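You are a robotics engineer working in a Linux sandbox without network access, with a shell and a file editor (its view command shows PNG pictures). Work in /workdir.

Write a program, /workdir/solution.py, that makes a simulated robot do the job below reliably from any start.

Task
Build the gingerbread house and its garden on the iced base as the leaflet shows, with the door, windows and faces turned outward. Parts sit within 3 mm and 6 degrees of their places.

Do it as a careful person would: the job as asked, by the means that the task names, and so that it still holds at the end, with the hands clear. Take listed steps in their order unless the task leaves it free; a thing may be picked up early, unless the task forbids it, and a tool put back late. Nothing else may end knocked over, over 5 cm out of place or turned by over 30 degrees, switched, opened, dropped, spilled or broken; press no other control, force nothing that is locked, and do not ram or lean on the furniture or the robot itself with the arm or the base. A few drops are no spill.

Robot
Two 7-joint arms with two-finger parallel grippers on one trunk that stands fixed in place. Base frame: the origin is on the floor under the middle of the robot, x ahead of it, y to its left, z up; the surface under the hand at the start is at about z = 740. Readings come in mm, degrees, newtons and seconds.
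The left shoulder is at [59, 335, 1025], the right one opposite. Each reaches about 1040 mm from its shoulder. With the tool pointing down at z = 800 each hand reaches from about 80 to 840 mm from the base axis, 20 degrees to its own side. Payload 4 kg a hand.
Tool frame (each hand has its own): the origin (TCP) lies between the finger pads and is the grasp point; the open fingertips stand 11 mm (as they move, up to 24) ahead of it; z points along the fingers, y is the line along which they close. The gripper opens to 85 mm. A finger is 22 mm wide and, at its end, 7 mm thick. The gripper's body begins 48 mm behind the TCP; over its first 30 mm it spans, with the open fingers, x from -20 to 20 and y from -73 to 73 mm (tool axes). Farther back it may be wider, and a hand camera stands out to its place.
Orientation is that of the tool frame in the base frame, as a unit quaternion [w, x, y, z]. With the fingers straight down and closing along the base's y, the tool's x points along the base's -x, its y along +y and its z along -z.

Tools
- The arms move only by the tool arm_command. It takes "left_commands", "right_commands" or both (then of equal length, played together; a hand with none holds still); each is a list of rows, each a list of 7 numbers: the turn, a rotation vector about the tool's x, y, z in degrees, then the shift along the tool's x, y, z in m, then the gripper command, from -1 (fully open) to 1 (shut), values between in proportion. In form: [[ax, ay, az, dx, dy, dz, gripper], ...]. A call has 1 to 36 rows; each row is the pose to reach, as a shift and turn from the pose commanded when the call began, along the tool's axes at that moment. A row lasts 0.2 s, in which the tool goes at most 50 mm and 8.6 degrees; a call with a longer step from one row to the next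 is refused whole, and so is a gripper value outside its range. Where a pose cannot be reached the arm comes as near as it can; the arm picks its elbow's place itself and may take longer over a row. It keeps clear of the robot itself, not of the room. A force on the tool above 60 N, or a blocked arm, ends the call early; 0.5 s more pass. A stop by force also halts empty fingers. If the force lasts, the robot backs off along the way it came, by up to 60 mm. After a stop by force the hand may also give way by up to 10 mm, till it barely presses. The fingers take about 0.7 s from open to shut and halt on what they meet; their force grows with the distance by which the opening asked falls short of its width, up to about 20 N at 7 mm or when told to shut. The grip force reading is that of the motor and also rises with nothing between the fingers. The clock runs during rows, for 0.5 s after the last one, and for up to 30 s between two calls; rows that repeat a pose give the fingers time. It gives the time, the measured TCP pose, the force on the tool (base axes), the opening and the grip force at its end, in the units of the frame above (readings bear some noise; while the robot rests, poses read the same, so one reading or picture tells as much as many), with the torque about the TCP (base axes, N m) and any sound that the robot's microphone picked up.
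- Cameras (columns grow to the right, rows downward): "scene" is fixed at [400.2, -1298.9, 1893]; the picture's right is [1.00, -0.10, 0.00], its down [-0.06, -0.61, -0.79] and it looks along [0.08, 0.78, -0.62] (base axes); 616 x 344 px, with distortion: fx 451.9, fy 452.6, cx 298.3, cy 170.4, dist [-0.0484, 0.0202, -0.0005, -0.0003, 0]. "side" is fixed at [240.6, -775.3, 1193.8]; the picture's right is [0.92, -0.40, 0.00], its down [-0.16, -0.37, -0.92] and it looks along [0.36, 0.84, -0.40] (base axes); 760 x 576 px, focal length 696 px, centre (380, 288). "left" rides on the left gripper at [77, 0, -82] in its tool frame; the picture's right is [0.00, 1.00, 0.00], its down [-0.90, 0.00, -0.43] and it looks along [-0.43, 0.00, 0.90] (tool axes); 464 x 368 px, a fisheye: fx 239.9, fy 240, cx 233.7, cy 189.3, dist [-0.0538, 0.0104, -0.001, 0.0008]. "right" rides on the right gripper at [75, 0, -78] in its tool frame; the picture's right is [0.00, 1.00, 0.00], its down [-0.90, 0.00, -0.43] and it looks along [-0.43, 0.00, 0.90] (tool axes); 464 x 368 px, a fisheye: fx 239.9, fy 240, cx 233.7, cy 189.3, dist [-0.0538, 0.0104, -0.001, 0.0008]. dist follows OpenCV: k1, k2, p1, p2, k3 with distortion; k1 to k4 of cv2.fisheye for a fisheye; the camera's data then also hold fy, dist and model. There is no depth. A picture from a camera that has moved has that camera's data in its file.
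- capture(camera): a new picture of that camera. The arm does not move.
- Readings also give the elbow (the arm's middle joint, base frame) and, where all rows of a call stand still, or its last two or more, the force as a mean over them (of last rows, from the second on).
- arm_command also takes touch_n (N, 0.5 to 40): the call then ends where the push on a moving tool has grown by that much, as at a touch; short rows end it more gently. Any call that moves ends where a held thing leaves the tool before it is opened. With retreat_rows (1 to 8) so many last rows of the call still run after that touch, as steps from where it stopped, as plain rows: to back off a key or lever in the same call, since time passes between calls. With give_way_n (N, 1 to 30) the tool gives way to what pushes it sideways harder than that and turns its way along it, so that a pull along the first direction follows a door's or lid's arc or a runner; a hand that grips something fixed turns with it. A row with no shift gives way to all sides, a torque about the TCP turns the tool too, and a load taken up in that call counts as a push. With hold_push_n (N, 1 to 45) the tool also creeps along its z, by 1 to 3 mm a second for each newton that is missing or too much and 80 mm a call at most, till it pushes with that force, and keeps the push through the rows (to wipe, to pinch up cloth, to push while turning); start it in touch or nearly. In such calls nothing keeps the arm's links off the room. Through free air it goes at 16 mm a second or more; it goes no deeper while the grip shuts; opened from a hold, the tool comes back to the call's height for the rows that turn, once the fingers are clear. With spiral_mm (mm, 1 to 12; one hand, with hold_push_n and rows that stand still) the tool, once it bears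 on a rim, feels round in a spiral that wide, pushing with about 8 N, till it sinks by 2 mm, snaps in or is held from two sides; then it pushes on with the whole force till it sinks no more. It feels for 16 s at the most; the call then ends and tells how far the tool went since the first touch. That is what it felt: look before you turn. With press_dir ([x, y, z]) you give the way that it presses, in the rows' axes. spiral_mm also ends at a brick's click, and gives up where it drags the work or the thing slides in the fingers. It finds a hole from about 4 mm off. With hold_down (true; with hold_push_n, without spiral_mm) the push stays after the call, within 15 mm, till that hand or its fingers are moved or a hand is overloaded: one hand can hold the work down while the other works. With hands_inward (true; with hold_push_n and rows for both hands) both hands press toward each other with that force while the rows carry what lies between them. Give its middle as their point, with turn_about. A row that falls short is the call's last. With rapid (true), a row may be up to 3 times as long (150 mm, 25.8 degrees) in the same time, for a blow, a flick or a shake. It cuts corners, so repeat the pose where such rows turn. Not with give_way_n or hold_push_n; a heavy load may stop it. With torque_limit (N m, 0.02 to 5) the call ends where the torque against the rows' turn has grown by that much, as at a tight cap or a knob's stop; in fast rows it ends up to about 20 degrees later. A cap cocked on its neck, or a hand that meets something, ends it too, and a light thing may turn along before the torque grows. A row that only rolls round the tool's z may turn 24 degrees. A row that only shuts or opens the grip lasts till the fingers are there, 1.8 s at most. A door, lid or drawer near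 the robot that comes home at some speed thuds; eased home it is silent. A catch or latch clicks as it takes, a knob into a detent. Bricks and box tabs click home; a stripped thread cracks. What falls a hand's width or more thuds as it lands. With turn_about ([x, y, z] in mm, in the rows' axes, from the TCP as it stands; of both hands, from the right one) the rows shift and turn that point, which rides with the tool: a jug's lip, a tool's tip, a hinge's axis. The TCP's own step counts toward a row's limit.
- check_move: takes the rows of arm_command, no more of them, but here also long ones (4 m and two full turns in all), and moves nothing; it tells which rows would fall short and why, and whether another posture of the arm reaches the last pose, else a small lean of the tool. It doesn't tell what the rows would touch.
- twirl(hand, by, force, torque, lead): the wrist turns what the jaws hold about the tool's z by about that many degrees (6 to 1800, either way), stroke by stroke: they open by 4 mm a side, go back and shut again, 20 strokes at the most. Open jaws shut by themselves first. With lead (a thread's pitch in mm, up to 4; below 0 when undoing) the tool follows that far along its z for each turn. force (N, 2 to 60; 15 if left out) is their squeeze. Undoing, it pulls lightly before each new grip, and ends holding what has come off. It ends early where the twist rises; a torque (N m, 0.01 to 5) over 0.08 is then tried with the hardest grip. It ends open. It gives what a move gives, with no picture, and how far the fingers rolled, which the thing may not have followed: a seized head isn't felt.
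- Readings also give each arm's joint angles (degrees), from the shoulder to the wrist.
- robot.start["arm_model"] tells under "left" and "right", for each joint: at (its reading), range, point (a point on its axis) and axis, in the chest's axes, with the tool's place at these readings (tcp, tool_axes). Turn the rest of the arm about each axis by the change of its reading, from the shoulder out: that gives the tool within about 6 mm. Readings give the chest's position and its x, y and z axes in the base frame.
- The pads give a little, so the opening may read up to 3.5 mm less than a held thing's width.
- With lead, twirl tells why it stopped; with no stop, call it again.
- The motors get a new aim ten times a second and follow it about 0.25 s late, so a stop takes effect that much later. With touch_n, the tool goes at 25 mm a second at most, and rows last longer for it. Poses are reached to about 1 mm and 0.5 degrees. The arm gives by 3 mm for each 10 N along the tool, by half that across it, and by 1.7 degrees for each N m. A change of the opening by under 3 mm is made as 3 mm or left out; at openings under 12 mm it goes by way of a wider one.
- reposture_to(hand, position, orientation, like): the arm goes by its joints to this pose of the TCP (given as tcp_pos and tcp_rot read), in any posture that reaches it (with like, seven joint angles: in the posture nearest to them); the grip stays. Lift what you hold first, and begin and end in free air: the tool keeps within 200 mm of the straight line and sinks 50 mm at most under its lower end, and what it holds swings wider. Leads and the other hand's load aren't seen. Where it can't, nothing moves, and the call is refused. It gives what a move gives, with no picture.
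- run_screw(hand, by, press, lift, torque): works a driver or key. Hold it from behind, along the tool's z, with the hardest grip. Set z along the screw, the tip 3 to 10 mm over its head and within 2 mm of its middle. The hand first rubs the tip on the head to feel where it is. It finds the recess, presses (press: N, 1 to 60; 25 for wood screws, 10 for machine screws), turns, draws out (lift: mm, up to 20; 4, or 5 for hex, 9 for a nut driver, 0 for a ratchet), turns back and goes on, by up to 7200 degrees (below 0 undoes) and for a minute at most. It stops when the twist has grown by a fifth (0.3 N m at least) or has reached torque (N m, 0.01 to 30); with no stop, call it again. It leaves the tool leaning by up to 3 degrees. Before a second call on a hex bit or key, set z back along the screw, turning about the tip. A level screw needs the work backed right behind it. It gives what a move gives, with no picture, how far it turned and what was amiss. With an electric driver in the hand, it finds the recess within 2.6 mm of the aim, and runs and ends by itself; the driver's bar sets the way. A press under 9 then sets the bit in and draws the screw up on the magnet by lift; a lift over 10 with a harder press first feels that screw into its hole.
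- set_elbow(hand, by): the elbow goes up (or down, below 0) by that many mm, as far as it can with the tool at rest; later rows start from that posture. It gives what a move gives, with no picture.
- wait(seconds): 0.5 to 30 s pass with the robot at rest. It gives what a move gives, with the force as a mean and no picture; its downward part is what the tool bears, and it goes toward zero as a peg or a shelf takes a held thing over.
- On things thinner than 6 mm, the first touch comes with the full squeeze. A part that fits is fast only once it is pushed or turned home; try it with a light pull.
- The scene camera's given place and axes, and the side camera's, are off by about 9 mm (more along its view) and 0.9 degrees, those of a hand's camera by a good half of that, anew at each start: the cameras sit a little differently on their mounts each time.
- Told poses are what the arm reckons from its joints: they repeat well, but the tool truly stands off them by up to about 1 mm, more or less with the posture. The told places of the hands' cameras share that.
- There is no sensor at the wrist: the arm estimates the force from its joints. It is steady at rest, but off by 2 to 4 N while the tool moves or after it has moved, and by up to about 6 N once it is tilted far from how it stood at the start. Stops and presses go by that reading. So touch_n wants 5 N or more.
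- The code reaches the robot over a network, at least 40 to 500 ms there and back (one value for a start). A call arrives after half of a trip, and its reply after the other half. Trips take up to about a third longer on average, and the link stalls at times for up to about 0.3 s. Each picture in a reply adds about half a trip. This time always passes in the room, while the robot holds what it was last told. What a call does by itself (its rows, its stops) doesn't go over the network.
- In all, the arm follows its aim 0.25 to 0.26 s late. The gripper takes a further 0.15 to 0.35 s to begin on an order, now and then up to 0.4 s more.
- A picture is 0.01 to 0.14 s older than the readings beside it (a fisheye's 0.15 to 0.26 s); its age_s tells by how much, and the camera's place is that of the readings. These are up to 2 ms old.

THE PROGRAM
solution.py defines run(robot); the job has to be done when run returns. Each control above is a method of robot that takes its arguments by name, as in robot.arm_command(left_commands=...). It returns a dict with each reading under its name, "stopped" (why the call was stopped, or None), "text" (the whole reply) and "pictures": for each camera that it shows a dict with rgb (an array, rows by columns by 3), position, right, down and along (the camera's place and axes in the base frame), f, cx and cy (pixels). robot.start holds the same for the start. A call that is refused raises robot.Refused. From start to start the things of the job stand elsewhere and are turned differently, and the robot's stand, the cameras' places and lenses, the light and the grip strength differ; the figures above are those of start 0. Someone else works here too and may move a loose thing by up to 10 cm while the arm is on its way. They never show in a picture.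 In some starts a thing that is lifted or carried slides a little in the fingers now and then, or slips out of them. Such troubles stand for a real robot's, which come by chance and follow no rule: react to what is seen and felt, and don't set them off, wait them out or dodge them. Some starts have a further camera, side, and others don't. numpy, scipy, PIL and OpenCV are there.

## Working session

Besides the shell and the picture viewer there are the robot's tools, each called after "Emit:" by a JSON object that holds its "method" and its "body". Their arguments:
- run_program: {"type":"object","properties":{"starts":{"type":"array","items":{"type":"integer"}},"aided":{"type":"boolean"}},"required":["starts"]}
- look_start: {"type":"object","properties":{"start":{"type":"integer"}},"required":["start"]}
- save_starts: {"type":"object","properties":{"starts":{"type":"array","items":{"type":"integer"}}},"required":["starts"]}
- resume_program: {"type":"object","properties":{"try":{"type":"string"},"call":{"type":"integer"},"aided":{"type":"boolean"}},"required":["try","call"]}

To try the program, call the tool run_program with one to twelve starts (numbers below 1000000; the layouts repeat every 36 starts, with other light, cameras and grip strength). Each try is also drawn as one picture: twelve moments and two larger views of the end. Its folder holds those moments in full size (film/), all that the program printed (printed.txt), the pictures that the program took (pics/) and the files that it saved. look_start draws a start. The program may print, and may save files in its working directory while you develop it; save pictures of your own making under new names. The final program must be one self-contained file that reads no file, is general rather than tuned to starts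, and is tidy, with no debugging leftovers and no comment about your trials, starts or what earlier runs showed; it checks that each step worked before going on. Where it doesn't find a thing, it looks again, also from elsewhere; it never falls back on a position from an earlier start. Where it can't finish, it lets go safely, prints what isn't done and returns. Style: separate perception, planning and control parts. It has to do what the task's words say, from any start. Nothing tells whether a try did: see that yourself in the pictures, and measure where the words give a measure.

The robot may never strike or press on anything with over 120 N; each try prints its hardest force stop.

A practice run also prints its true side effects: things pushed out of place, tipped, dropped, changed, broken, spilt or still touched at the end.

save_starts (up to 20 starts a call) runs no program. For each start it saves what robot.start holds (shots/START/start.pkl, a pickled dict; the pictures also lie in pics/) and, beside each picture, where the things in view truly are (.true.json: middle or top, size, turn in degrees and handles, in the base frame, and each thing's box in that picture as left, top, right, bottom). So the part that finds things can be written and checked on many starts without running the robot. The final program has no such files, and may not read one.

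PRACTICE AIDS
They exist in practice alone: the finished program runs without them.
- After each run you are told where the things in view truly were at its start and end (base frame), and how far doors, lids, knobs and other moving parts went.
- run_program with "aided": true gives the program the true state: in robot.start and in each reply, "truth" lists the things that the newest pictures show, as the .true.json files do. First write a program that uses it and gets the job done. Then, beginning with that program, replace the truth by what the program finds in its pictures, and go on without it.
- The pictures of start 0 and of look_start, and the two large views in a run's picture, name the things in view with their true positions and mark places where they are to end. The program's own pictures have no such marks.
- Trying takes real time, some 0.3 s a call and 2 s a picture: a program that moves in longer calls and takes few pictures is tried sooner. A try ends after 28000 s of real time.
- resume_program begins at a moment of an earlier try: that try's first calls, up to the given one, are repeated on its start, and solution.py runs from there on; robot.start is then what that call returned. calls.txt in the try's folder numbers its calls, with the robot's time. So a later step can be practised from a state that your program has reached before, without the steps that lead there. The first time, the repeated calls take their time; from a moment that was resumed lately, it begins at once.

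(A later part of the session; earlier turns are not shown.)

```bash
cd /workdir && ls && wc -l src/* dev/*.py && cat src/1_geometry.py src/2_kit.py
```

```text
dev
log.txt
mont.py
pics
runs
shots
sol.py
solution.py
src
src_old1
start0
tab.py
v
   269 src/1_geometry.py
   168 src/2_kit.py
   453 src/3_perception.py
   402 src/4_planning.py
   104 src/5_control.py
   215 src/6_job.py
    59 dev/ba.py
    38 dev/ba2.py
     5 dev/build.py
    17 dev/e1.py
    24 dev/e2.py
    25 dev/e3.py
    27 dev/e4.py
    14 dev/e5.py
    19 dev/e6.py
    32 dev/e7.py
    26 dev/e8.py
     3 dev/ed.py
    92 dev/hook.py
     7 dev/lay.py
    11 dev/leaf.py
   133 dev/lib0.py
     2 dev/m_all.py
     4 dev/m_cal.py
    20 dev/m_res.py
    20 dev/m_servo.py
    19 dev/outl.py
    33 dev/plan.py
    28 dev/rv.py
    25 dev/show.py
    17 dev/t1.py
    13 dev/t10.py
    29 dev/t11.py
    12 dev/t12.py
    28 dev/t13.py
     9 dev/t14.py
    30 dev/t15.py
     9 dev/t2.py
    20 dev/t3.py
    27 dev/t4.py
    23 dev/t5.py
    17 dev/t6.py
    10 dev/t7.py
    11 dev/t8.py
    20 dev/t9.py
    40 dev/tp.py
     9 dev/truth.py
    20 dev/vw.py
  2638 total
"""Builds the gingerbread house and its garden on the iced base, as the leaflet shows.

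Lengths are in mm, angles in degrees, poses are 4 x 4 matrices. The parts of this file:
geometry, the kit, perception, planning, control and the job itself.
"""
import functools
import itertools
import math

import cv2
import numpy as np
from scipy.spatial.transform import Rotation

# =====================================================================================
# Geometry
# =====================================================================================

UP = np.array([0.0, 0.0, 1.0])
inverse = np.linalg.inv
norm = np.linalg.norm


def unit(v):
    v = np.asarray(v, float)
    return v / np.maximum(norm(v, axis=-1, keepdims=True), 1e-9)


def dot(a, b):
    return (a * b).sum(-1)


def make_pose(rotation, position):
    pose = np.eye(4)
    pose[:3, :3], pose[:3, 3] = rotation, position
    return pose


def frame(x=0.0, y=0.0, z=0.0, rx=0.0, ry=0.0, rz=0.0):
    """A pose from turns about the fixed x, y and z axes, followed by a shift."""
    (cx, sx), (cy, sy), (cz, sz) = ((math.cos(math.radians(a)), math.sin(math.radians(a))) for a in (rx, ry, rz))
    return np.array([[cz * cy, cz * sy * sx - sz * cx, cz * sy * cx + sz * sx, x],
                     [sz * cy, sz * sy * sx + cz * cx, sz * sy * cx - cz * sx, y],
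                     [-sy, cy * sx, cy * cx, z], [0.0, 0.0, 0.0, 1.0]])


def from_step(step):
    """A pose from six numbers: a shift and a rotation vector."""
    return make_pose(Rotation.from_rotvec(step[3:], degrees=True).as_matrix(), step[:3])


def to_step(pose):
    return np.r_[pose[:3, 3], Rotation.from_matrix(pose[:3, :3]).as_rotvec(degrees=True)]


def apply(pose, points):
    return np.asarray(points, float) @ pose[:3, :3].T + pose[:3, 3]


def shifted(pose, shift):
    return make_pose(pose[:3, :3], pose[:3, 3] + shift)


def turned(pose, rotation_vector, point):
    """The pose after a turn about an axis through a point, both in the outer frame."""
    turn = Rotation.from_rotvec(rotation_vector, degrees=True).as_matrix()
    return make_pose(turn, point - turn @ point) @ pose


def gap(a, b):
    """The distance and the angle between two poses."""
    step = to_step(inverse(a) @ b)
    return norm(step[:3]), norm(step[3:])


def even_steps(poses, shift, turn):
    """Poses along a path, its first left out, each at most a shift and a turn from the one before."""
    steps = [to_step(inverse(a) @ b) for a, b in zip(poses, poses[1:])]
    done = np.cumsum([0] + [max(norm(step[:3]) / shift, norm(step[3:]) / turn, 1e-6) for step in steps])
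    stations = np.interp(np.linspace(0, done[-1], math.ceil(done[-1]) + 1)[1:-1], done, range(len(done)))
    return [poses[int(s)] @ from_step(steps[int(s)] * (s % 1)) for s in stations] + poses[-1:]


def heading(pose):
    return math.degrees(math.atan2(pose[1, 0], pose[0, 0]))


def slant(pose):
    return math.degrees(math.acos(min(1.0, pose[2, 2])))


def level(pose):
    return frame(*pose[:3, 3], rz=heading(pose))


def direction(angle):
    return np.array([math.cos(math.radians(angle)), math.sin(math.radians(angle)), 0.0])


def along_line(point, line):
    """The pose at a point whose x runs along a line and whose y is level."""
    y = unit(np.cross(UP, line))
    return make_pose(np.c_[unit(line), y, np.cross(unit(line), y)], point)


def smooth(share):
    share = min(max(share, 0.0), 1.0)
    return share * share * (3 - 2 * share)


def arc(x, y, radius, start, stop, count):
    return [(x, y) + radius * direction(a)[:2] for a in np.linspace(start, stop, count)]


def circle(x, y, radius, count=16):
    return arc(x, y, radius, 0, 360, count + 1)[:-1]


def rectangle(x, y, width, depth):
    return [(x + i * width / 2, y + j * depth / 2) for i, j in ((-1, -1), (1, -1), (1, 1), (-1, 1))]


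def mirrored(half):
    """A whole outline from its right half, which runs from the bottom to the top."""
    return list(half) + [(-x, y) for x, y in reversed(half) if abs(x) > 1e-6]


def spread(length, spacing):
    """Evenly spaced fractions of a length, clear of both ends."""
    count = max(1, round(length / spacing))
    return (np.arange(count) + 0.5) / count


# Colour classes, as bits
BROWN, TAN, GREY, WHITE, RED, GREEN, DARK = (1 << k for k in range(7))
PALE = GREY | WHITE
ANY = BROWN | TAN | PALE | RED | GREEN

# Kinds of feature: the outline against the background, an edge on a face, a thin line on a face
OUTLINE, EDGE, LINE = range(3)


class Features:
    """Points on a model where a picture shows a change of colour.

    Each has five vectors (point, tangent, outward direction, the normals of the two faces that
    meet there) and three numbers (kind, colours inside, colours outside).
    """

    def __init__(self, vectors=(), codes=()):
        self.vectors = np.array(vectors, float).reshape(-1, 5, 3)
        self.codes = np.array(codes, int).reshape(-1, 3)

    def __add__(self, other):
        return Features(np.r_[self.vectors, other.vectors], np.r_[self.codes, other.codes])

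    def __getitem__(self, chosen):
        return Features(self.vectors[chosen], self.codes[chosen])

    def __len__(self):
        return len(self.codes)

    def moved(self, pose):
        vectors = self.vectors @ pose[:3, :3].T
        vectors[:, 0] += pose[:3, 3]
        return Features(vectors, self.codes)


def marks(points, height, kind, inside, outside, closed=False, spacing=4.0):
    """Features along a line on a face that looks along z; its inside lies on the left."""
    points = [np.array([x, y, height]) for x, y in points]
    vectors = []
    for a, b in zip(points, points[1:] + points[:1] * closed):
        tangent = unit(b - a)
        vectors += [(a + (b - a) * f, tangent, np.cross(tangent, UP), UP, UP) for f in spread(norm(b - a), spacing)]
    return Features(vectors, [(kind, inside, outside)] * len(vectors))


class Prism:
    """A counter-clockwise polygon drawn out along its z, set into a model by a pose."""

    def __init__(self, outline, low, high, colour, place=np.eye(4)):
        self.corners = np.array(outline, float)
        self.sides = np.roll(self.corners, -1, axis=0) - self.corners
        self.low, self.high, self.colour, self.place = low, high, colour, place
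        self.bounds = np.array([np.r_[self.corners.min(0), low], np.r_[self.corners.max(0), high]])

    def features(self, spacing, outside, caps=True):
        vectors = []
        tangents = unit(np.c_[self.sides, np.zeros(len(self.sides))])
        normals = np.cross(tangents, UP)
        for k, (corner, side) in enumerate(zip(self.corners, self.sides)):
            for z, cap in ((self.low, -UP), (self.high, UP)) * caps:
                vectors += [(np.r_[corner + side * f, z], tangents[k], normals[k] + cap, normals[k], cap)
                            for f in spread(norm(side), spacing)]
            if np.cross(tangents[k - 1], tangents[k])[2] > 0.01:
                length = self.high - self.low
                vectors += [(np.r_[corner, self.low + length * f], UP, normals[k - 1] + normals[k],
                             normals[k - 1], normals[k]) for f in spread(length, min(spacing, length / 3))]
        return Features(vectors, [(OUTLINE, self.colour, outside)] * len(vectors)).moved(self.place)

    def cloud(self):
        """Points on the surface, for collision checks."""
        contour = self.corners.astype(np.float32)
        flat = [c + s * f for c, s in zip(self.corners, self.sides) for f in np.r_[0, spread(norm(s), 10)]]
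        flat = [p for k, p in enumerate(flat) if k == 0 or norm(p - flat[k - 1]) > 1]
        grid = itertools.product(*(np.arange(a + 7, b, 14.0) for a, b in self.bounds.T[:2]))
        flat += [p for p in grid if cv2.pointPolygonTest(contour, p, False) > 0]
        heights = np.linspace(self.low, self.high, 2 + int((self.high - self.low) / 19))
        return apply(self.place, [(x, y, z) for x, y in flat for z in heights])

    def entry(self, pose, origin, rays):
        """How many ray lengths from the origin each ray enters the prism (infinite for a miss)."""
        back = inverse(pose @ self.place)
        start, rays = apply(back, origin), rays @ back[:3, :3].T + 1e-9
        limits = (self.bounds[:, None] - start) / rays
        first, last = limits.min(0), limits.max(0)
        near = (first.max(1) < last.min(1)) & (last.min(1) > 0)
        result = np.full(len(rays), np.inf)
        if near.any():
            ray, first, last = rays[near, None], first[near, 2:], last[near, 2:]
            to = self.corners - start[:2]
            cross = ray[..., 0] * self.sides[:, 1] - ray[..., 1] * self.sides[:, 0] + 1e-15
            at = (to[:, 0] * self.sides[:, 1] - to[:, 1] * self.sides[:, 0]) / cross
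            along = (to[:, 0] * ray[..., 1] - to[:, 1] * ray[..., 0]) / cross
            crossed = (along >= 0) & (along < 1) & (at > first)
            through_side = np.where(crossed & (at < last), at, np.inf).min(1)
            result[near] = np.where(crossed.sum(1) % 2 == 1, first[:, 0], through_side)
        return result


def first_hits(solids, origin, rays):
    """Where each ray first meets one of the solids (pairs of a prism and a pose), and its colour (0 for a miss)."""
    entries = np.array([solid.entry(pose, origin, rays) for solid, pose in solids])
    colours = np.array([solid.colour for solid, _ in solids])
    return entries.min(0), colours[entries.argmin(0)] * np.isfinite(entries.min(0))


def solids_of(things):
    return [(solid, thing.pose) for thing in things for solid in thing.model.solids]


class Model:
    """The shape and the look of one kind of thing."""

    def __init__(self, solids, features):
        self.solids, self.features = solids, features
        self.cloud = np.vstack([solid.cloud() for solid in solids])
        self.bounds = np.array([self.cloud.min(0), self.cloud.max(0)])
        self.middle = self.bounds.mean(0)


class Thing:
    """A thing in the room. It moves with its parent: a rack, the base or a hand."""

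    def __init__(self, name, model, local, parent=None):
        self.name, self.model, self.local, self.parent = name, model, local, parent

    @property
    def pose(self):
        return self.local if self.parent is None else self.parent.pose @ self.local

    def put(self, pose, parent):
        self.parent = parent
        self.local = pose if parent is None else inverse(parent.pose) @ pose

    def correct(self, change):
        self.put(change @ self.pose, self.parent)


# =====================================================================================
# The kit and the gripper
# =====================================================================================

TABLE_Z = 740.0
BASE_SIZE, RACK_SIZE, ROOF_SIZE = (300.0, 220.0, 16.0), (200.0, 190.0, 18.0), (104.0, 160.0, 7.0)
LEAFLET_FOOT = (380.0, 50.0, 0.0)
STICK_LENGTH, STICK_RADIUS = 150.0, 5.0
TAB_DEPTH = 12.0
APEX, PITCH = 121.6, 40.0
STANDING = frame(rx=90)     # a standing cookie: x across, z up, its iced face toward -y


def tab(half):
    return [(half - 1.5, -TAB_DEPTH), (half, 1.5 - TAB_DEPTH), (half, 0)]


def on_slope(down, out):
    c, s = direction(PITCH)[:2]
    return down * c + out * s, APEX - down * s + out * c


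def cookie(half_outline, icing=Features(), colour=BROWN):
    plate = Prism(mirrored(half_outline), -3.5, 3.5, colour, STANDING)
    return Model([plate], plate.features(3.0, ANY & ~colour & ~RED) + icing.moved(STANDING))


def piping(lines, height):
    return sum((marks(line, height, LINE, PALE, BROWN) for line in lines), Features())


def slab(size, colour):
    """A board with rounded corners and its origin in the middle of its top."""
    x, y, radius = size[0] / 2 - 5, size[1] / 2 - 5, 5
    return Prism(mirrored(arc(x, -y, radius, -90, 0, 3) + arc(x, y, radius, 0, 90, 3)), -size[2], 0, colour)


def rod(start, end, radius, colour):
    axis = unit(np.subtract(end, start))
    side = unit(np.cross([0.3, 1.0, 0.1], axis))
    place = make_pose(np.c_[side, np.cross(axis, side), axis], start)
    return Prism(circle(0, 0, radius, 12), 0, norm(np.subtract(end, start)), colour, place)


def make_base():
    """The base, and a model of its slots alone."""
    slots = [(HOUSE_X, y, 63.4) for y in GABLE_Y] + [(x, y, 31.2) for x, y in GARDEN_SLOTS.values()]
    outlines = [rectangle(x, y, length, 10.3) for x, y, length in slots]
    outlines += [circle(x, CANE_Y, 5.55, 12) for x in CANE_X]
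    cake, icing = slab(BASE_SIZE, BROWN), Prism(rectangle(0, 0, BASE_SIZE[0] - 12, BASE_SIZE[1] - 12), -1, 0.05, WHITE)
    rim, edges = cake.features(7.0, PALE), sum((marks(o, 0, EDGE, BROWN, PALE, True, 3.5) for o in outlines), Features())
    return Model([cake, icing], edges + rim[rim.vectors[:, 0, 2] < -1]), Model([icing], edges)


def make_leaflet():
    """It leans back toward +y. The origin is the middle of the strip of table under its foot."""
    width, depth = LEAFLET_FOOT[:2]
    sheet = Prism(rectangle(0, 150, width, 300), -0.2, 0, WHITE, frame(y=-depth / 2, rx=58.5))
    foot = marks([(-width / 2, 110), (-width / 2, 0), (width / 2, 0), (width / 2, 110)], 0, EDGE, PALE, GREY, spacing=5.0)
    return Model([sheet], foot.moved(sheet.place))


def make_rack():
    board = slab(RACK_SIZE, TAN)
    return Model([board], board.features(7.0, PALE))


def make_roof():
    """Origin under the knob; x runs from the ridge to the eave and y along the ridge."""
    plate = Prism(rectangle(0, 0, *ROOF_SIZE[:2]), 0, 7, BROWN)
    knob = Prism(circle(0, 0, 9.6), 7, 24, RED)
    rows = {-46: range(-7, 8, 2), -26: (-2, 0, 2), -6: (-7, -5, -3, 3, 5, 7), 16.5: range(-6, 7, 2), 38: range(-7, 8, 2)}
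    scallops = [arc(x, 9.5 * k, 9.5, -60, 60, 4) for x, places in rows.items() for k in places]
    holes = [marks(rectangle(-21, y, 20.2, 9.2), 7, EDGE, PALE, BROWN, True) for y in (-50, 50)]
    features = plate.features(6.0, PALE | TAN) + knob.features(6.0, BROWN, False) + piping(scallops, 7.6)
    return Model([plate, knob], sum(holes, features))


def make_cane():
    """Origin where the stem enters its hole; the hook points along x."""
    path = [(0, -TAB_DEPTH)] + arc(11, 50, 11, 180, 0, 5) + [(22, 44.5)]
    rods = [rod((a[0], 0, a[1]), (b[0], 0, b[1]), 4.0, RED) for a, b in zip(path, path[1:])]
    return Model(rods, sum((r.features(2.0, ANY & ~RED, False) for r in rods), Features()))


def make_stick():
    """Origin in its middle; it lies along x."""
    body = rod((-STICK_LENGTH / 2, 0, 0), (STICK_LENGTH / 2, 0, 0), STICK_RADIUS, RED)
    return Model([body], body.features(4.0, PALE | BROWN | TAN))


# Where the parts go, in the frame of the base, whose garden lies toward -y
HOUSE_X, GABLE_Y = -28.6, (-15.0, 85.0)
CANE_X, CANE_Y = (-56.6, -12.6), -80.0
GARDEN_SLOTS = {"gingerbread man": (41.4, -72.0), "snowman": (106.4, -35.0), "forked tree": (106.4, 50.0),
                "left fence": (-106.6, -92.0), "right fence": (109.4, -92.0)}

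GABLE_OUTLINE = (tab(30) + [(66, 0), (66, 66.2), (55.7, 74.8), (54.35, 72), (54.35, 36), (45.65, 36), (45.65, 72),
                            (44.2, 76), (44.2, 84.5)]
                 + [on_slope(*p) for p in ((40, 0), (40, 9), (38, 12), (24, 12), (22, 9), (22, 0), (0, 0))])
TREE_SIDE = [(33, 0), (33, 13), (17.5, 35), (26, 35), (13.5, 57), (20.5, 57)]
WINDOW_BARS = [line for s in (-1, 1) for k in (-1, 0, 1)
               for line in ([(21 * s + 12 * k, 22), (21 * s + 12 * k, 46)], [(11 * s, 34 + 14 * k), (31 * s, 34 + 14 * k)])]
FENCE_BARS = [[(x, 4), (x, 26)] for x in (-25.5, -8.5, 8.5, 25.5)] + [[(-29, z), (29, z)] for z in (9.5, 19.5)]

BASE, SLOTS = make_base()
LEAFLET = make_leaflet()
RACK = make_rack()
ROOF = make_roof()
CANE = make_cane()
STICK = make_stick()
DOOR_GABLE = cookie(GABLE_OUTLINE, marks([(15, 7)] + arc(0, 35.5, 15, 0, 180, 9) + [(-15, 7)], 4, EDGE, RED, ANY & ~RED))
WINDOW_GABLE = cookie(GABLE_OUTLINE)
WALL = cookie([(43.7, 0), (45.65, 3), (45.65, 38), (54.35, 38), (54.35, 3), (56.3, 0), (68, 0), (68, 74)],
              piping(WINDOW_BARS, 4))
FENCE = cookie(tab(14) + [(34, 0), (34, 25.5), (25.5, 35), (17, 25.5), (8.5, 35), (0, 25.5)], piping(FENCE_BARS, 4))
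MAN = cookie(tab(14) + [(17.3, 6), (16, 11), (10.7, 19.5), (10.7, 34)] + arc(19, 40, 6, -90, 90, 5)
             + arc(0, 57, 12, -66, 90, 7))
SNOWMAN = cookie(tab(14) + arc(0, 17, 20, -45, 66, 7) + arc(0, 46, 13, -45, 90, 6),
                 marks(arc(0, 17, 18.3, -45, 225, 16), 3.8, EDGE, PALE, BROWN | TAN))
FORKED_TREE = cookie(tab(14) + TREE_SIDE + [(10.5, 76), (5.8, 76), (4.35, 73), (4.35, 40)], colour=BROWN | GREEN)
POINTED_TREE = cookie([(0, 42), (4.35, 42), (4.35, 3), (5.8, 0)] + TREE_SIDE + [(0, 96)], colour=BROWN | GREEN)

# What stands in each rack: name, model and pose in the rack's frame, whose front lies toward -y
RACK_CONTENTS = {
    "wall rack": [("window gable", WINDOW_GABLE, frame(-12.5, 72)), ("door gable", DOOR_GABLE, frame(-12.5, 24)),
                  ("rear wall", WALL, frame(-12.5, -24, -TAB_DEPTH)), ("front wall", WALL, frame(-12.5, -72, -TAB_DEPTH))],
    "garden rack": [("forked tree", FORKED_TREE, frame(-52, 65)), ("pointed tree", POINTED_TREE, frame(52, 65, -TAB_DEPTH)),
                    ("gingerbread man", MAN, frame(-70, 0)), ("snowman", SNOWMAN, frame(4, 0)),
                    ("first fence", FENCE, frame(-52, -65)), ("second fence", FENCE, frame(52, -65)),
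                    ("front cane", CANE, frame(72.4, -20, ry=4)), ("rear cane", CANE, frame(72.4, 20, ry=4))]}


def on_table(model, pose):
    """The pose in which a thing rests level on the table there."""
    return frame(*pose[:2, 3], TABLE_Z - model.bounds[0, 2], rz=heading(pose))


CAMERA = np.array([76.0, 0.0, -80.0])       # in the tool frame


def fingertip(opening):
    """How far the fingertips stand ahead of the TCP."""
    return math.sqrt(57.0 ** 2 - (opening / 2 - 5) ** 2) - 32.6


def finger_boxes(opening):
    """Boxes (lowest and highest corner, in the tool frame) around the fingers and their links."""
    h, t = opening / 2, fingertip(opening)
    finger = [(11, h, h + 7.5, t - 38, t), (11, h, h + 14, t - 43, t - 6), (14, h, min(h + 33, 74), t - 54, t - 42),
              (17, min(h, 15), min(h + 46, 74), t - 70, t - 54)]
    boxes = [((-x, a, z0), (x, b, z1)) for x, y0, y1, z0, z1 in finger for a, b in ((y0, y1), (-y1, -y0))]
    span = 66 + opening / 10
    return np.array(boxes + [((-20, -span, -88), (20, span, -46))])


def hand_boxes(opening):
    """The fingers, the gripper's body, the cameras and the wrist."""
    rest = [((-57, -45, -190), (39, 45, -78)), ((39, -18, -125), (101, 18, -79)),
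            ((39, -48, -190), (86, 48, -120)), ((-48, -48, -360), (48, 48, -190))]
    return np.r_[finger_boxes(opening), rest]


@functools.cache
def hand_model(opening):
    return Model([Prism(rectangle(*(a + b)[:2] / 2, *(b - a)[:2]), a[2], b[2], DARK) for a, b in hand_boxes(opening)], Features())
```

```bash
cd /workdir && cat src/3_perception.py
```

```text
# =====================================================================================
# Perception
# =====================================================================================

WORK_AREA = ((200.0, 960.0), (-660.0, 660.0))

# How far a thing may be from where it is thought to be, along and about its axes
FLAT = (6, 6, 0.02, 0.01, 0.01, 1.5)
STEADY = (0.12, 0.12, 0.01, 0.01, 0.01, 0.03)
IN_SLOT = (0.7, 0.7, 0.2, 4, 0.2, 0.6)
IN_HAND = (4, 0.8, 4, 0.5, 4, 0.5)
LET_GO = (2, 2, 2, 3, 2, 2)

# How things look from above: size, colours, colours beside them, headings to try, further turns that look alike
FOOTPRINTS = {BASE: (BASE_SIZE, WHITE, GREY | TAN, range(0, 180, 5), (0, 180)),
              RACK: (RACK_SIZE, TAN, PALE, range(0, 180, 5), (0, 90, 180, 270)),
              ROOF: (ROOF_SIZE, BROWN | RED, GREY, range(0, 180, 5), (0, 180)),
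              LEAFLET: (LEAFLET_FOOT, WHITE, GREY, range(-120, -55, 5), (0,))}


def in_work_area(point):
    return all(low < value < high for value, (low, high) in zip(point, WORK_AREA))


def classify(rgb, table_colour):
    """The colour class of every pixel, judged against the colour of the table."""
    level = np.log((rgb + 3) / (table_colour + 3))
    warm, yellow, light = level[..., 0] - level[..., 1], level[..., 1] - level[..., 2], level[..., 1]
    rules = [((warm < -0.18) & (yellow > 0.1), GREEN),
             ((warm > 0.13) & (yellow < 0.4 * warm) & (level[..., 0] > -1.0), RED),
             ((warm > 0.37) | ((warm > 0.27) & (light < -0.9)), BROWN),
             (light < -0.85, DARK),
             ((warm > 0.13) & (yellow > 0.2), TAN),
             (light > 0.22, WHITE)]
    return np.select(*zip(*rules), GREY).astype(np.uint8)


class Calibration:
    """How one arm's joints and its camera stand off from what the robot tells."""

    SIGMA = np.r_[[5.0] * 3, [0.6] * 3, [0.1] * 7]

    def __init__(self, arm_model, chest):
        self.model, self.chest = arm_model, chest
        self.values = np.zeros(13)
        self.table_colour = None

    def joint_axes(self, angles):
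        """A point on each joint's axis and its direction, in the base frame."""
        pose, points, axes = self.chest, [], []
        for point, axis, at, angle in zip(self.model["point"], self.model["axis"], self.model["at"], angles):
            points.append(apply(pose, point))
            axes.append(pose[:3, :3] @ unit(axis))
            pose = turned(pose, axes[-1] * (angle - at), points[-1])
        return np.array(points), np.array(axes)

    def bend(self, joints):
        """The motion that takes a told pose of the hand to the true one."""
        points, axes = joints
        turns = self.values[6:, None] * axes
        return from_step(np.r_[np.cross(points, np.radians(turns)).sum(0), turns.sum(0)])


class View:
    """One picture of a hand's camera, with the solids of the hands that may stand in it."""

    def __init__(self, picture, calibration, angles, hands):
        self.calibration, self.joints = calibration, calibration.joint_axes(angles)
        axes = Rotation.from_matrix(np.array([picture[k] for k in ("right", "down", "along")]).T)
        self.told = make_pose(axes.as_matrix(), picture["position"])
        self.focal = np.array([picture["f"], picture.get("fy", picture["f"])])
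        self.centre = np.array([picture["cx"], picture["cy"]])
        self.distortion = np.array(picture["dist"][:4], float)
        self.rgb, self.hands = np.asarray(picture["rgb"], np.float32), hands
        self.update()
        if calibration.table_colour is None:
            calibration.table_colour = self.table_colour()
        self.labels = classify(cv2.GaussianBlur(self.rgb, (3, 3), 0.6), calibration.table_colour)

    def update(self, correction=np.eye(4)):
        """Takes up the arm's newest calibration."""
        self.pose = correction @ self.calibration.bend(self.joints) @ self.told @ from_step(self.calibration.values[:6])
        self.eye = self.pose[:3, 3]

    def project(self, points):
        local = (points - self.eye) @ self.pose[:3, :3]
        radius = np.hypot(local[..., 0], local[..., 1]) + 1e-9
        angle = np.arctan2(radius, local[..., 2])
        bent = angle * np.polyval(np.r_[self.distortion[::-1], 1], angle ** 2)
        return local[..., :2] * (bent / radius)[..., None] * self.focal + self.centre

    def rays(self, pixels):
        flat = (pixels - self.centre) / self.focal
        bent = angle = norm(flat, axis=-1, keepdims=True) + 1e-9
        for _ in range(6):
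            angle = bent / np.polyval(np.r_[self.distortion[::-1], 1], angle ** 2)
        return np.concatenate([flat / bent * np.sin(angle), np.cos(angle)], -1) @ self.pose[:3, :3].T

    def at_height(self, pixels, z):
        rays = self.rays(pixels)
        return self.eye + rays * ((z - self.eye[2]) / rays[..., 2])[..., None]

    def shows(self, pixels, margin=5):
        size = np.array(self.rgb.shape[1::-1])
        inside = (pixels > margin).all(-1) & (pixels < size - 1 - margin).all(-1)
        return inside & (norm(pixels - self.centre, axis=-1) < self.focal[0] * 0.98 - margin)

    def sample(self, image, pixels, mode=cv2.INTER_NEAREST):
        pixels = np.clip(pixels, -1e3, 1e4).astype(np.float32)
        return cv2.remap(image, pixels[..., 0], pixels[..., 1], mode)

    def labels_at(self, points):
        """The colour class in which a grid of points appears; 0 outside the picture."""
        pixels = self.project(points)
        return self.sample(self.labels, pixels) * self.shows(pixels)

    def table_colour(self):
        pixels = self.project(plan_grid(((280, 700), (-450, 450)), 8, TABLE_Z))
        colours = self.sample(self.rgb, pixels)[self.shows(pixels)]
        colours = colours[(np.ptp(colours, axis=1) < 0.2 * colours.max(1)) & (colours.min(1) > 70)]
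        return np.median(colours[colours[:, 1] <= np.percentile(colours[:, 1], 70)], axis=0)

    def first_hits(self, things, rays):
        return first_hits(solids_of(things) + self.hands, self.eye, rays)

    def visible(self, features, things):
        """Those of the features that this picture should show clearly."""
        point, tangent, _, first, second = features.vectors.transpose(1, 0, 2)
        sight = unit(self.eye - point)
        facing = np.where(features.codes[:, 0] == OUTLINE, dot(first, sight) * dot(second, sight) < 0, dot(first, sight) > 0.3)
        keep = facing & (np.abs(dot(tangent, sight)) < 0.97) & self.shows(self.project(point))
        features, sight = features[keep], sight[keep]
        point, tangent, outward, first, _ = features.vectors.transpose(1, 0, 2)
        outline = features.codes[:, 0] == OUTLINE
        across = unit(np.cross(tangent, sight))
        across *= np.sign(dot(across, outward))[:, None]
        features.vectors[outline, 2] = across[outline]
        pixel_size = norm(self.eye - point, axis=1, keepdims=True) / self.focal[0]
        probes = point + np.where(outline[:, None], 2.5 * pixel_size * across, 0.5 * first)
        entry, behind = self.first_hits(things, probes - self.eye)
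        return features[(entry > 0.998) & ~(outline & (behind > 0) & (behind & ~features.codes[:, 2] > 0))]

    def match(self, features, radius):
        """Looks across each feature for its change of colour.

        Gives which were found, how many pixels off, and how that offset grows with a shift and a
        turn (about the origin of the base frame) of the feature.
        """
        point, tangent, outward = features.vectors.transpose(1, 0, 2)[:3]
        pixel = self.project(point)
        slopes = np.stack([self.project(point + 0.1 * axis) - pixel for axis in np.eye(3)], -1) / 0.1
        normal = unit(np.einsum("nij,nj->ni", slopes, tangent))[:, ::-1] * [1, -1]
        normal *= np.sign(dot(normal, np.einsum("nij,nj->ni", slopes, outward)))[:, None]
        gradient = np.einsum("ni,nij->nj", normal, slopes)
        offsets = np.arange(-radius - 5, radius + 5.1, 0.5)
        line = pixel[:, None] + normal[:, None] * offsets[:, None]
        colours, labels = self.sample(self.rgb, line, cv2.INTER_LINEAR), self.sample(self.labels, line)
        near = np.exp(-(offsets[10:-10] / radius) ** 2)
        found, offset = find_edges(colours, labels, features.codes, near)
        lines = features.codes[:, 0] == LINE
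        found[lines], offset[lines] = find_lines(colours[lines], labels[lines], features.codes[lines], near)
        return found, offset / 2 + offsets[0], np.c_[gradient, np.radians(np.cross(point, gradient))]


def window(profiles, shift):
    """The searched part of profiles that have ten spare samples at each end, moved by some samples."""
    return profiles[:, 10 + shift:profiles.shape[1] - 10 + shift]


def around(profiles, best, reach):
    return profiles[np.arange(len(best))[:, None], best[:, None] + np.arange(-reach, reach + 1)]


def find_edges(colours, labels, codes, weight):
    """In each profile, the step from the inside colours to the outside colours, to a fraction of a sample."""
    inside, outside = labels & codes[:, 1:2] > 0, labels & codes[:, 2:3] > 0
    fits = (sum(window(inside, -k) * 1 for k in range(2, 7)) >= 2) & (sum(window(outside, k) * 1 for k in range(2, 7)) >= 3)
    strength = fits * norm(window(colours, 2) - window(colours, -2), axis=2) * weight
    best = strength.argmax(1) + 10
    part = around(colours, best, 5)
    start, step = part[:, :2].mean(1), part[:, -2:].mean(1) - part[:, :2].mean(1)
    share = np.clip(dot(part - start[:, None], step[:, None]) / (dot(step, step)[:, None] + 1), 0, 1)
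    return (strength.max(1) > 4) & (norm(step, axis=1) > 15), best + 5.5 - share.sum(1)


def find_lines(colours, labels, codes, weight):
    """In each profile, the middle of a light line on the outside colours."""
    blue, outside = colours[..., 2], labels & codes[:, 2:3] > 0
    fits = np.all([sum(window(outside, s * k) * 1 for k in range(5, 11)) >= 2 for s in (-1, 1)], axis=0)
    strength = fits * (window(blue, 0) - np.maximum(window(blue, -8), window(blue, 8))) * weight
    best = strength.argmax(1) + 10
    part = around(blue, best, 8)
    part = np.maximum(part - (part.max(1) + part.min(1))[:, None] / 2, 0) + 1e-6
    return strength.max(1) > 10, best + part @ np.arange(-8, 9) / part.sum(1)


def plan_grid(area, spacing, z):
    x, y = np.meshgrid(*(np.arange(a, b, spacing) for a, b in area), indexing="ij")
    return np.stack([x, y, np.full(x.shape, z)], -1).astype(float)


def twist_map(pose):
    """Turns a step in the axes of a pose into a shift and a turn about the base frame's origin."""
    rotation, result = pose[:3, :3], np.zeros((6, 6))
    result[:3, :3] = result[3:, 3:] = rotation
    result[:3, 3:] = np.radians(np.cross(pose[:3, 3], rotation.T).T)
    return result


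def solve_robustly(rows, offsets, sigma, so_far, scale):
    """The step that best explains the offsets, outliers aside, for unknowns with a known spread."""
    rows, known = rows * sigma, so_far / np.maximum(sigma, 1e-9)
    step, weight = np.zeros(len(sigma)), np.ones(len(offsets))
    for width in (4 * scale, 2 * scale, scale, scale):
        weight = 1.5 / (1 + ((offsets - rows @ step) / width) ** 2)
        step = np.linalg.solve((rows.T * weight) @ rows + np.eye(len(sigma)), (rows.T * weight) @ offsets - known)
    return step * sigma


class Fit:
    """The motion that brings a model onto a picture, and the share of its features that then agree."""

    def __init__(self, change=np.eye(4), step=np.zeros(6), hits=0, count=0):
        self.change, self.step, self.hits, self.count = change, step, hits, count
        self.score = hits / max(count, 20)


class Scene:
    """What is known of the things on the table."""

    def __init__(self):
        self.things = {}

    def __getitem__(self, name):
        return self.things[name]

    def __iter__(self):
        return iter(self.things.values())

    def add(self, thing):
        self.things[thing.name] = thing
        return thing

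    def copy(self):
        scene = Scene()
        for thing in self:
            scene.add(Thing(thing.name, thing.model, thing.pose)).put(thing.pose, scene.things.get(getattr(thing.parent, "name", None)))
        return scene

    def family(self, thing):
        return [thing] + [other for other in self if other.parent is thing]

    def cloud(self, without=()):
        return np.vstack([np.zeros((0, 3))] + [apply(t.pose, t.model.cloud) for t in self if t not in without])

    def fit(self, views, thing, sigma, radii, about=None, start=np.eye(4), members=None):
        """Fits a thing with all that stands on it, without changing it.

        sigma is the expected error along and about the axes of the pose 'about'; radii are the
        search widths in pixels; start is a motion to try first.
        """
        local, sigma = thing.local, np.array(sigma, float)
        about = start @ (thing.pose if about is None else about)
        members = members or self.family(thing)
        things = list(dict.fromkeys(list(self) + members))
        total, change, seen = np.zeros(6), start, None
        for k, radius in enumerate(list(radii) + [2]):
            if seen is None or k == len(radii) - 1:
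                thing.correct(change)
                features = sum((t.model.features.moved(t.pose) for t in members), Features())
                seen = [(view, view.visible(features, things).moved(inverse(change))) for view in views]
                seen = [(view, chosen) for view, chosen in seen if len(chosen)]
                thing.local = local
                if not seen:
                    return Fit()
            found, offsets, rows = map(np.concatenate, zip(*(v.match(f.moved(change), radius) for v, f in seen)))
            if k == len(radii):
                return Fit(change, total, int((found & (np.abs(offsets) < 1.2)).sum()), len(found))
            total += solve_robustly(rows[found] @ twist_map(about), offsets[found], sigma, total, max(0.6, radius / 5))
            change = about @ from_step(total) @ inverse(about) @ start


def calibrate(views, scene, level):
    """Finds the errors of the arms and their cameras, and the base's pose, from pictures of its slots."""
    base = scene["base"]
    owners = list(dict.fromkeys(view.calibration for view in views))
    sigma = np.concatenate([[20.0, 20.0, 0.02, 0.01, 0.01, 5.0] if level else [20.0] * 3 + [5.0] * 3]
                           + [Calibration.SIGMA] * len(owners))
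    origin = frame(*base.pose[:2, 3], TABLE_Z + BASE_SIZE[2], rz=heading(base.pose)) if level else base.pose
    total = np.zeros(6)
    # Each picture is matched on its own first, so that large errors cannot mislead the common fit.
    guides = [scene.fit([view], base, (8, 8, 8, 1, 1, 2), (12, 6, 3)).change @ base.pose for view in views]
    for radius in (3, 3, 2, 2):
        base.put(origin @ from_step(total), None)
        all_rows, all_offsets, counts = [], [], []
        for view, guide in zip(views, guides or [base.pose] * len(views)):
            seen = view.visible(SLOTS.features.moved(guide), list(scene)[1:])
            found, offsets, rows = view.match(seen, radius) if len(seen) else (np.zeros(0, bool), np.zeros(0), np.zeros((0, 6)))
            rows, offsets = rows[found], offsets[found]
            offsets = offsets + rows @ to_step(guide @ inverse(base.pose))
            points, axes = view.joints
            column = 6 + 13 * owners.index(view.calibration)
            full = np.zeros((len(rows), len(sigma)))
            full[:, :6] = rows @ twist_map(origin)
            full[:, column:column + 6] = -rows @ twist_map(view.pose)
            full[:, column + 6:column + 13] = -rows @ np.c_[np.radians(np.cross(points, axes)), axes].T
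            all_rows.append(full), all_offsets.append(offsets), counts.append(len(seen))
        so_far = np.concatenate([total] + [owner.values for owner in owners])
        step = solve_robustly(np.vstack(all_rows), np.concatenate(all_offsets), sigma, so_far, 5.0 if guides else 0.6)
        total, guides = total + step[:6], None
        for k, owner in enumerate(owners):
            owner.values = owner.values + step[6 + 13 * k:19 + 13 * k]
        for view in views:
            view.update()
    base.put(origin @ from_step(total), None)
    return [float((np.abs(offsets) < 0.8).sum()) / max(count, 20) for offsets, count in zip(all_offsets, counts)]


def find_rectangles(view, size, wanted, unwanted, angles):
    """Poses of the likeliest level rectangles of a colour."""
    spacing = 4.0
    grid = plan_grid(WORK_AREA, spacing, TABLE_Z + size[2])
    labels = view.labels_at(grid)
    evidence = (labels & wanted > 0).astype(np.float32) - (labels & unwanted > 0)
    half = int(math.hypot(*size[:2]) / 2 / spacing) + 6
    x, y = np.mgrid[-half:half + 1, -half:half + 1] * spacing
    scores = []
    for angle in angles:
        c, s = direction(angle)[:2]
        beyond = np.maximum(np.abs(c * x + s * y) - size[0] / 2, np.abs(c * y - s * x) - size[1] / 2)
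        inside, ring = beyond < 0, (beyond >= 0) & (beyond < 18)
        kernel = (inside / inside.sum() - 0.6 * ring / ring.sum()).astype(np.float32)
        scores.append(cv2.filter2D(evidence, -1, kernel, borderType=cv2.BORDER_CONSTANT))
    best, turn, poses = np.max(scores, axis=0), np.argmax(scores, axis=0), []
    while len(poses) < 8 and best.max() > 0.45:
        cell = np.unravel_index(best.argmax(), best.shape)
        poses.append(frame(*grid[cell], rz=angles[turn[cell]]))
        best[norm(grid - grid[cell], axis=2) < max(min(size[:2]) * 0.9, 80)] = 0
    return poses


def locate(scene, views, thing):
    """Searches the pictures for a thing on the table, and moves it there. Tells whether it was found."""
    *footprint, turns = FOOTPRINTS[thing.model]
    others = scene.cloud(without=scene.family(thing))
    sigma = {BASE: (15, 15, 6, 3, 3, 5), LEAFLET: (15, 15, 0.1, 0.1, 0.1, 3)}.get(thing.model, (15, 15, 4, 0.7, 0.7, 5))
    fits = []
    for view in views:
        for pose in find_rectangles(view, *footprint):
            if (norm(others - pose[:3, 3], axis=1) > 30).all():
                starts = (on_table(thing.model, pose @ frame(rz=turn)) @ inverse(thing.pose) for turn in turns)
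                fits += [scene.fit([view], thing, sigma, (10, 5, 3, 2), start=start) for start in starts]
    best = max(fits, key=lambda fit: fit.hits / (fit.count + 100), default=Fit())
    if best.hits >= 40 and best.score > 0.5:
        thing.correct(best.change)
        return True
    return False


def confirm(scene, views, thing):
    """Refits a thing that lies on the table. Tells whether it is about where it was thought to be."""
    fit = scene.fit(views, thing, FLAT, (10, 5, 3, 2), start=on_table(thing.model, thing.pose) @ inverse(thing.pose))
    if fit.score > 0.5:
        thing.correct(fit.change)
    return fit.score > 0.5


def register(scene, view):
    """Takes out the small error by which the base's slots appear off in a picture. False if the base has moved."""
    base = scene["base"]
    tight, loose = (scene.fit([view], base, sigma, radii, members=[Thing("slots", SLOTS, np.eye(4), base)])
                    for sigma, radii in ((STEADY, (2, 2)), (FLAT, (12, 6, 3, 2))))
    view.update(inverse(tight.change))
    return loose.hits < 1.3 * tight.hits + 15 and (tight.count < 40 or tight.score > 0.3)


def measure(scene, views, part, sigma, about=None):
    """Refits a part, first to the first picture, which shows it best, then to all. Tells whether it was seen."""
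    rough = scene.fit(views[:1], part, sigma, (10, 6, 3), about)
    fit = scene.fit(views, part, sigma, (3, 3, 2), about, rough.change)
    if fit.score > 0.4:
        part.correct(fit.change)
        if part.model is STICK:
            part.put(align_stick(views[0], part.pose), part.parent)
    return fit.score > 0.4


def red_streaks(scene, view):
    """For each straight red streak that no known thing explains: its length and the pixels at its two ends."""
    red = cv2.morphologyEx(np.uint8(view.labels == RED), cv2.MORPH_CLOSE, np.ones((3, 3)))
    count, blobs = cv2.connectedComponents(red)
    things = [thing for thing in scene if thing.model not in (BASE, STICK)]
    for k in range(1, count):
        pixels = np.argwhere(blobs == k)[:, ::-1].astype(float)
        pixels = pixels[view.shows(pixels) & (view.rays(pixels)[:, 2] < -0.4)]
        if len(pixels) >= 20 and np.isfinite(view.first_hits(things, view.rays(pixels))[0]).mean() < 0.4:
            points = view.at_height(pixels, TABLE_Z + 10)
            middle = points.mean(0)
            axes = np.linalg.svd(points - middle, full_matrices=False)[2]
            along, across = axes[:2] @ (points - middle).T
            if across.std() < min(8.0, np.ptp(along) / 6) and in_work_area(middle):
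                yield np.ptp(along), view.project(middle + np.outer([along.min(), along.max()], axes[0]))


def resting_heights(base, ends):
    """The heights of a stick's ends as it lies on the table, on the base or against its edge."""
    shares = np.linspace(0, 1, 51)
    points = apply(inverse(base.pose), ends[0] + np.outer(shares, ends[1] - ends[0]))
    over = shares[(np.abs(points[:, :2]) < np.array(BASE_SIZE[:2]) / 2 - 3).all(1)]
    if len(over) < 3 or over.min() <= 0.5 <= over.max():
        rise = np.full(2, len(over) >= 3)
    else:
        rise = np.array([0, 1 / over.min()] if over.min() > 0.5 else [1 / (1 - over.max()), 0])
    return TABLE_Z + STICK_RADIUS + BASE_SIZE[2] * rise


def align_stick(view, pose):
    """The stick's pose, moved along itself to where its red ends sharply; its other end may fade to white."""
    shifts, half, eye = np.arange(-30, 30, 0.25), STICK_LENGTH / 2, apply(inverse(pose), view.eye)
    drop = np.zeros(len(shifts))
    for end, step, across in itertools.product((-1, 1), (-3, -2, -1, 1, 2, 3), (-2, 0, 2)):
        outline = half + STICK_RADIUS * abs(eye[0] - end * half) / norm(eye[1:])
        line = np.outer(shifts + end * (outline + step), (1, 0, 0)) + (0, across, 0)
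        red, green, blue = view.sample(view.rgb, view.project(apply(pose, line))[None], cv2.INTER_LINEAR)[0].T
        drop -= np.sign(step) * (red - green - np.abs(green - blue))
    return pose @ frame(shifts[drop.argmax()])


def stick_axis(pose, share=1.0, count=15):
    return apply(pose, np.outer(np.linspace(-share, share, count), (STICK_LENGTH / 2, 0, 0)))


def shows_stick(view, pose):
    return (view.labels_at(stick_axis(pose, 0.9)[None]) == RED).mean() > 0.4


def find_stick(scene, views):
    """The pose of the stick from the nearest picture that shows all of it lying, or None."""
    found, things = [], [thing for thing in scene if thing.model not in (BASE, STICK)]
    for view in views:
        for length, pixels in red_streaks(scene, view):
            if 0.62 < length / STICK_LENGTH < 1.25:
                ends = view.at_height(pixels, TABLE_Z + 13)
                for _ in range(3):
                    ends = view.at_height(view.project(ends), resting_heights(scene["base"], ends))
                    pose = align_stick(view, along_line(ends.mean(0), ends[1] - ends[0]))
                    ends = stick_axis(pose, count=2)
                axis = stick_axis(pose, 1.06)
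                if view.shows(view.project(axis)).all() and (view.first_hits(things, axis - view.eye)[0] > 1).all():
                    found.append((norm(view.eye - pose[:3, 3]), pose))
    return min(found, key=lambda entry: entry[0], default=(0, None))[1]
```

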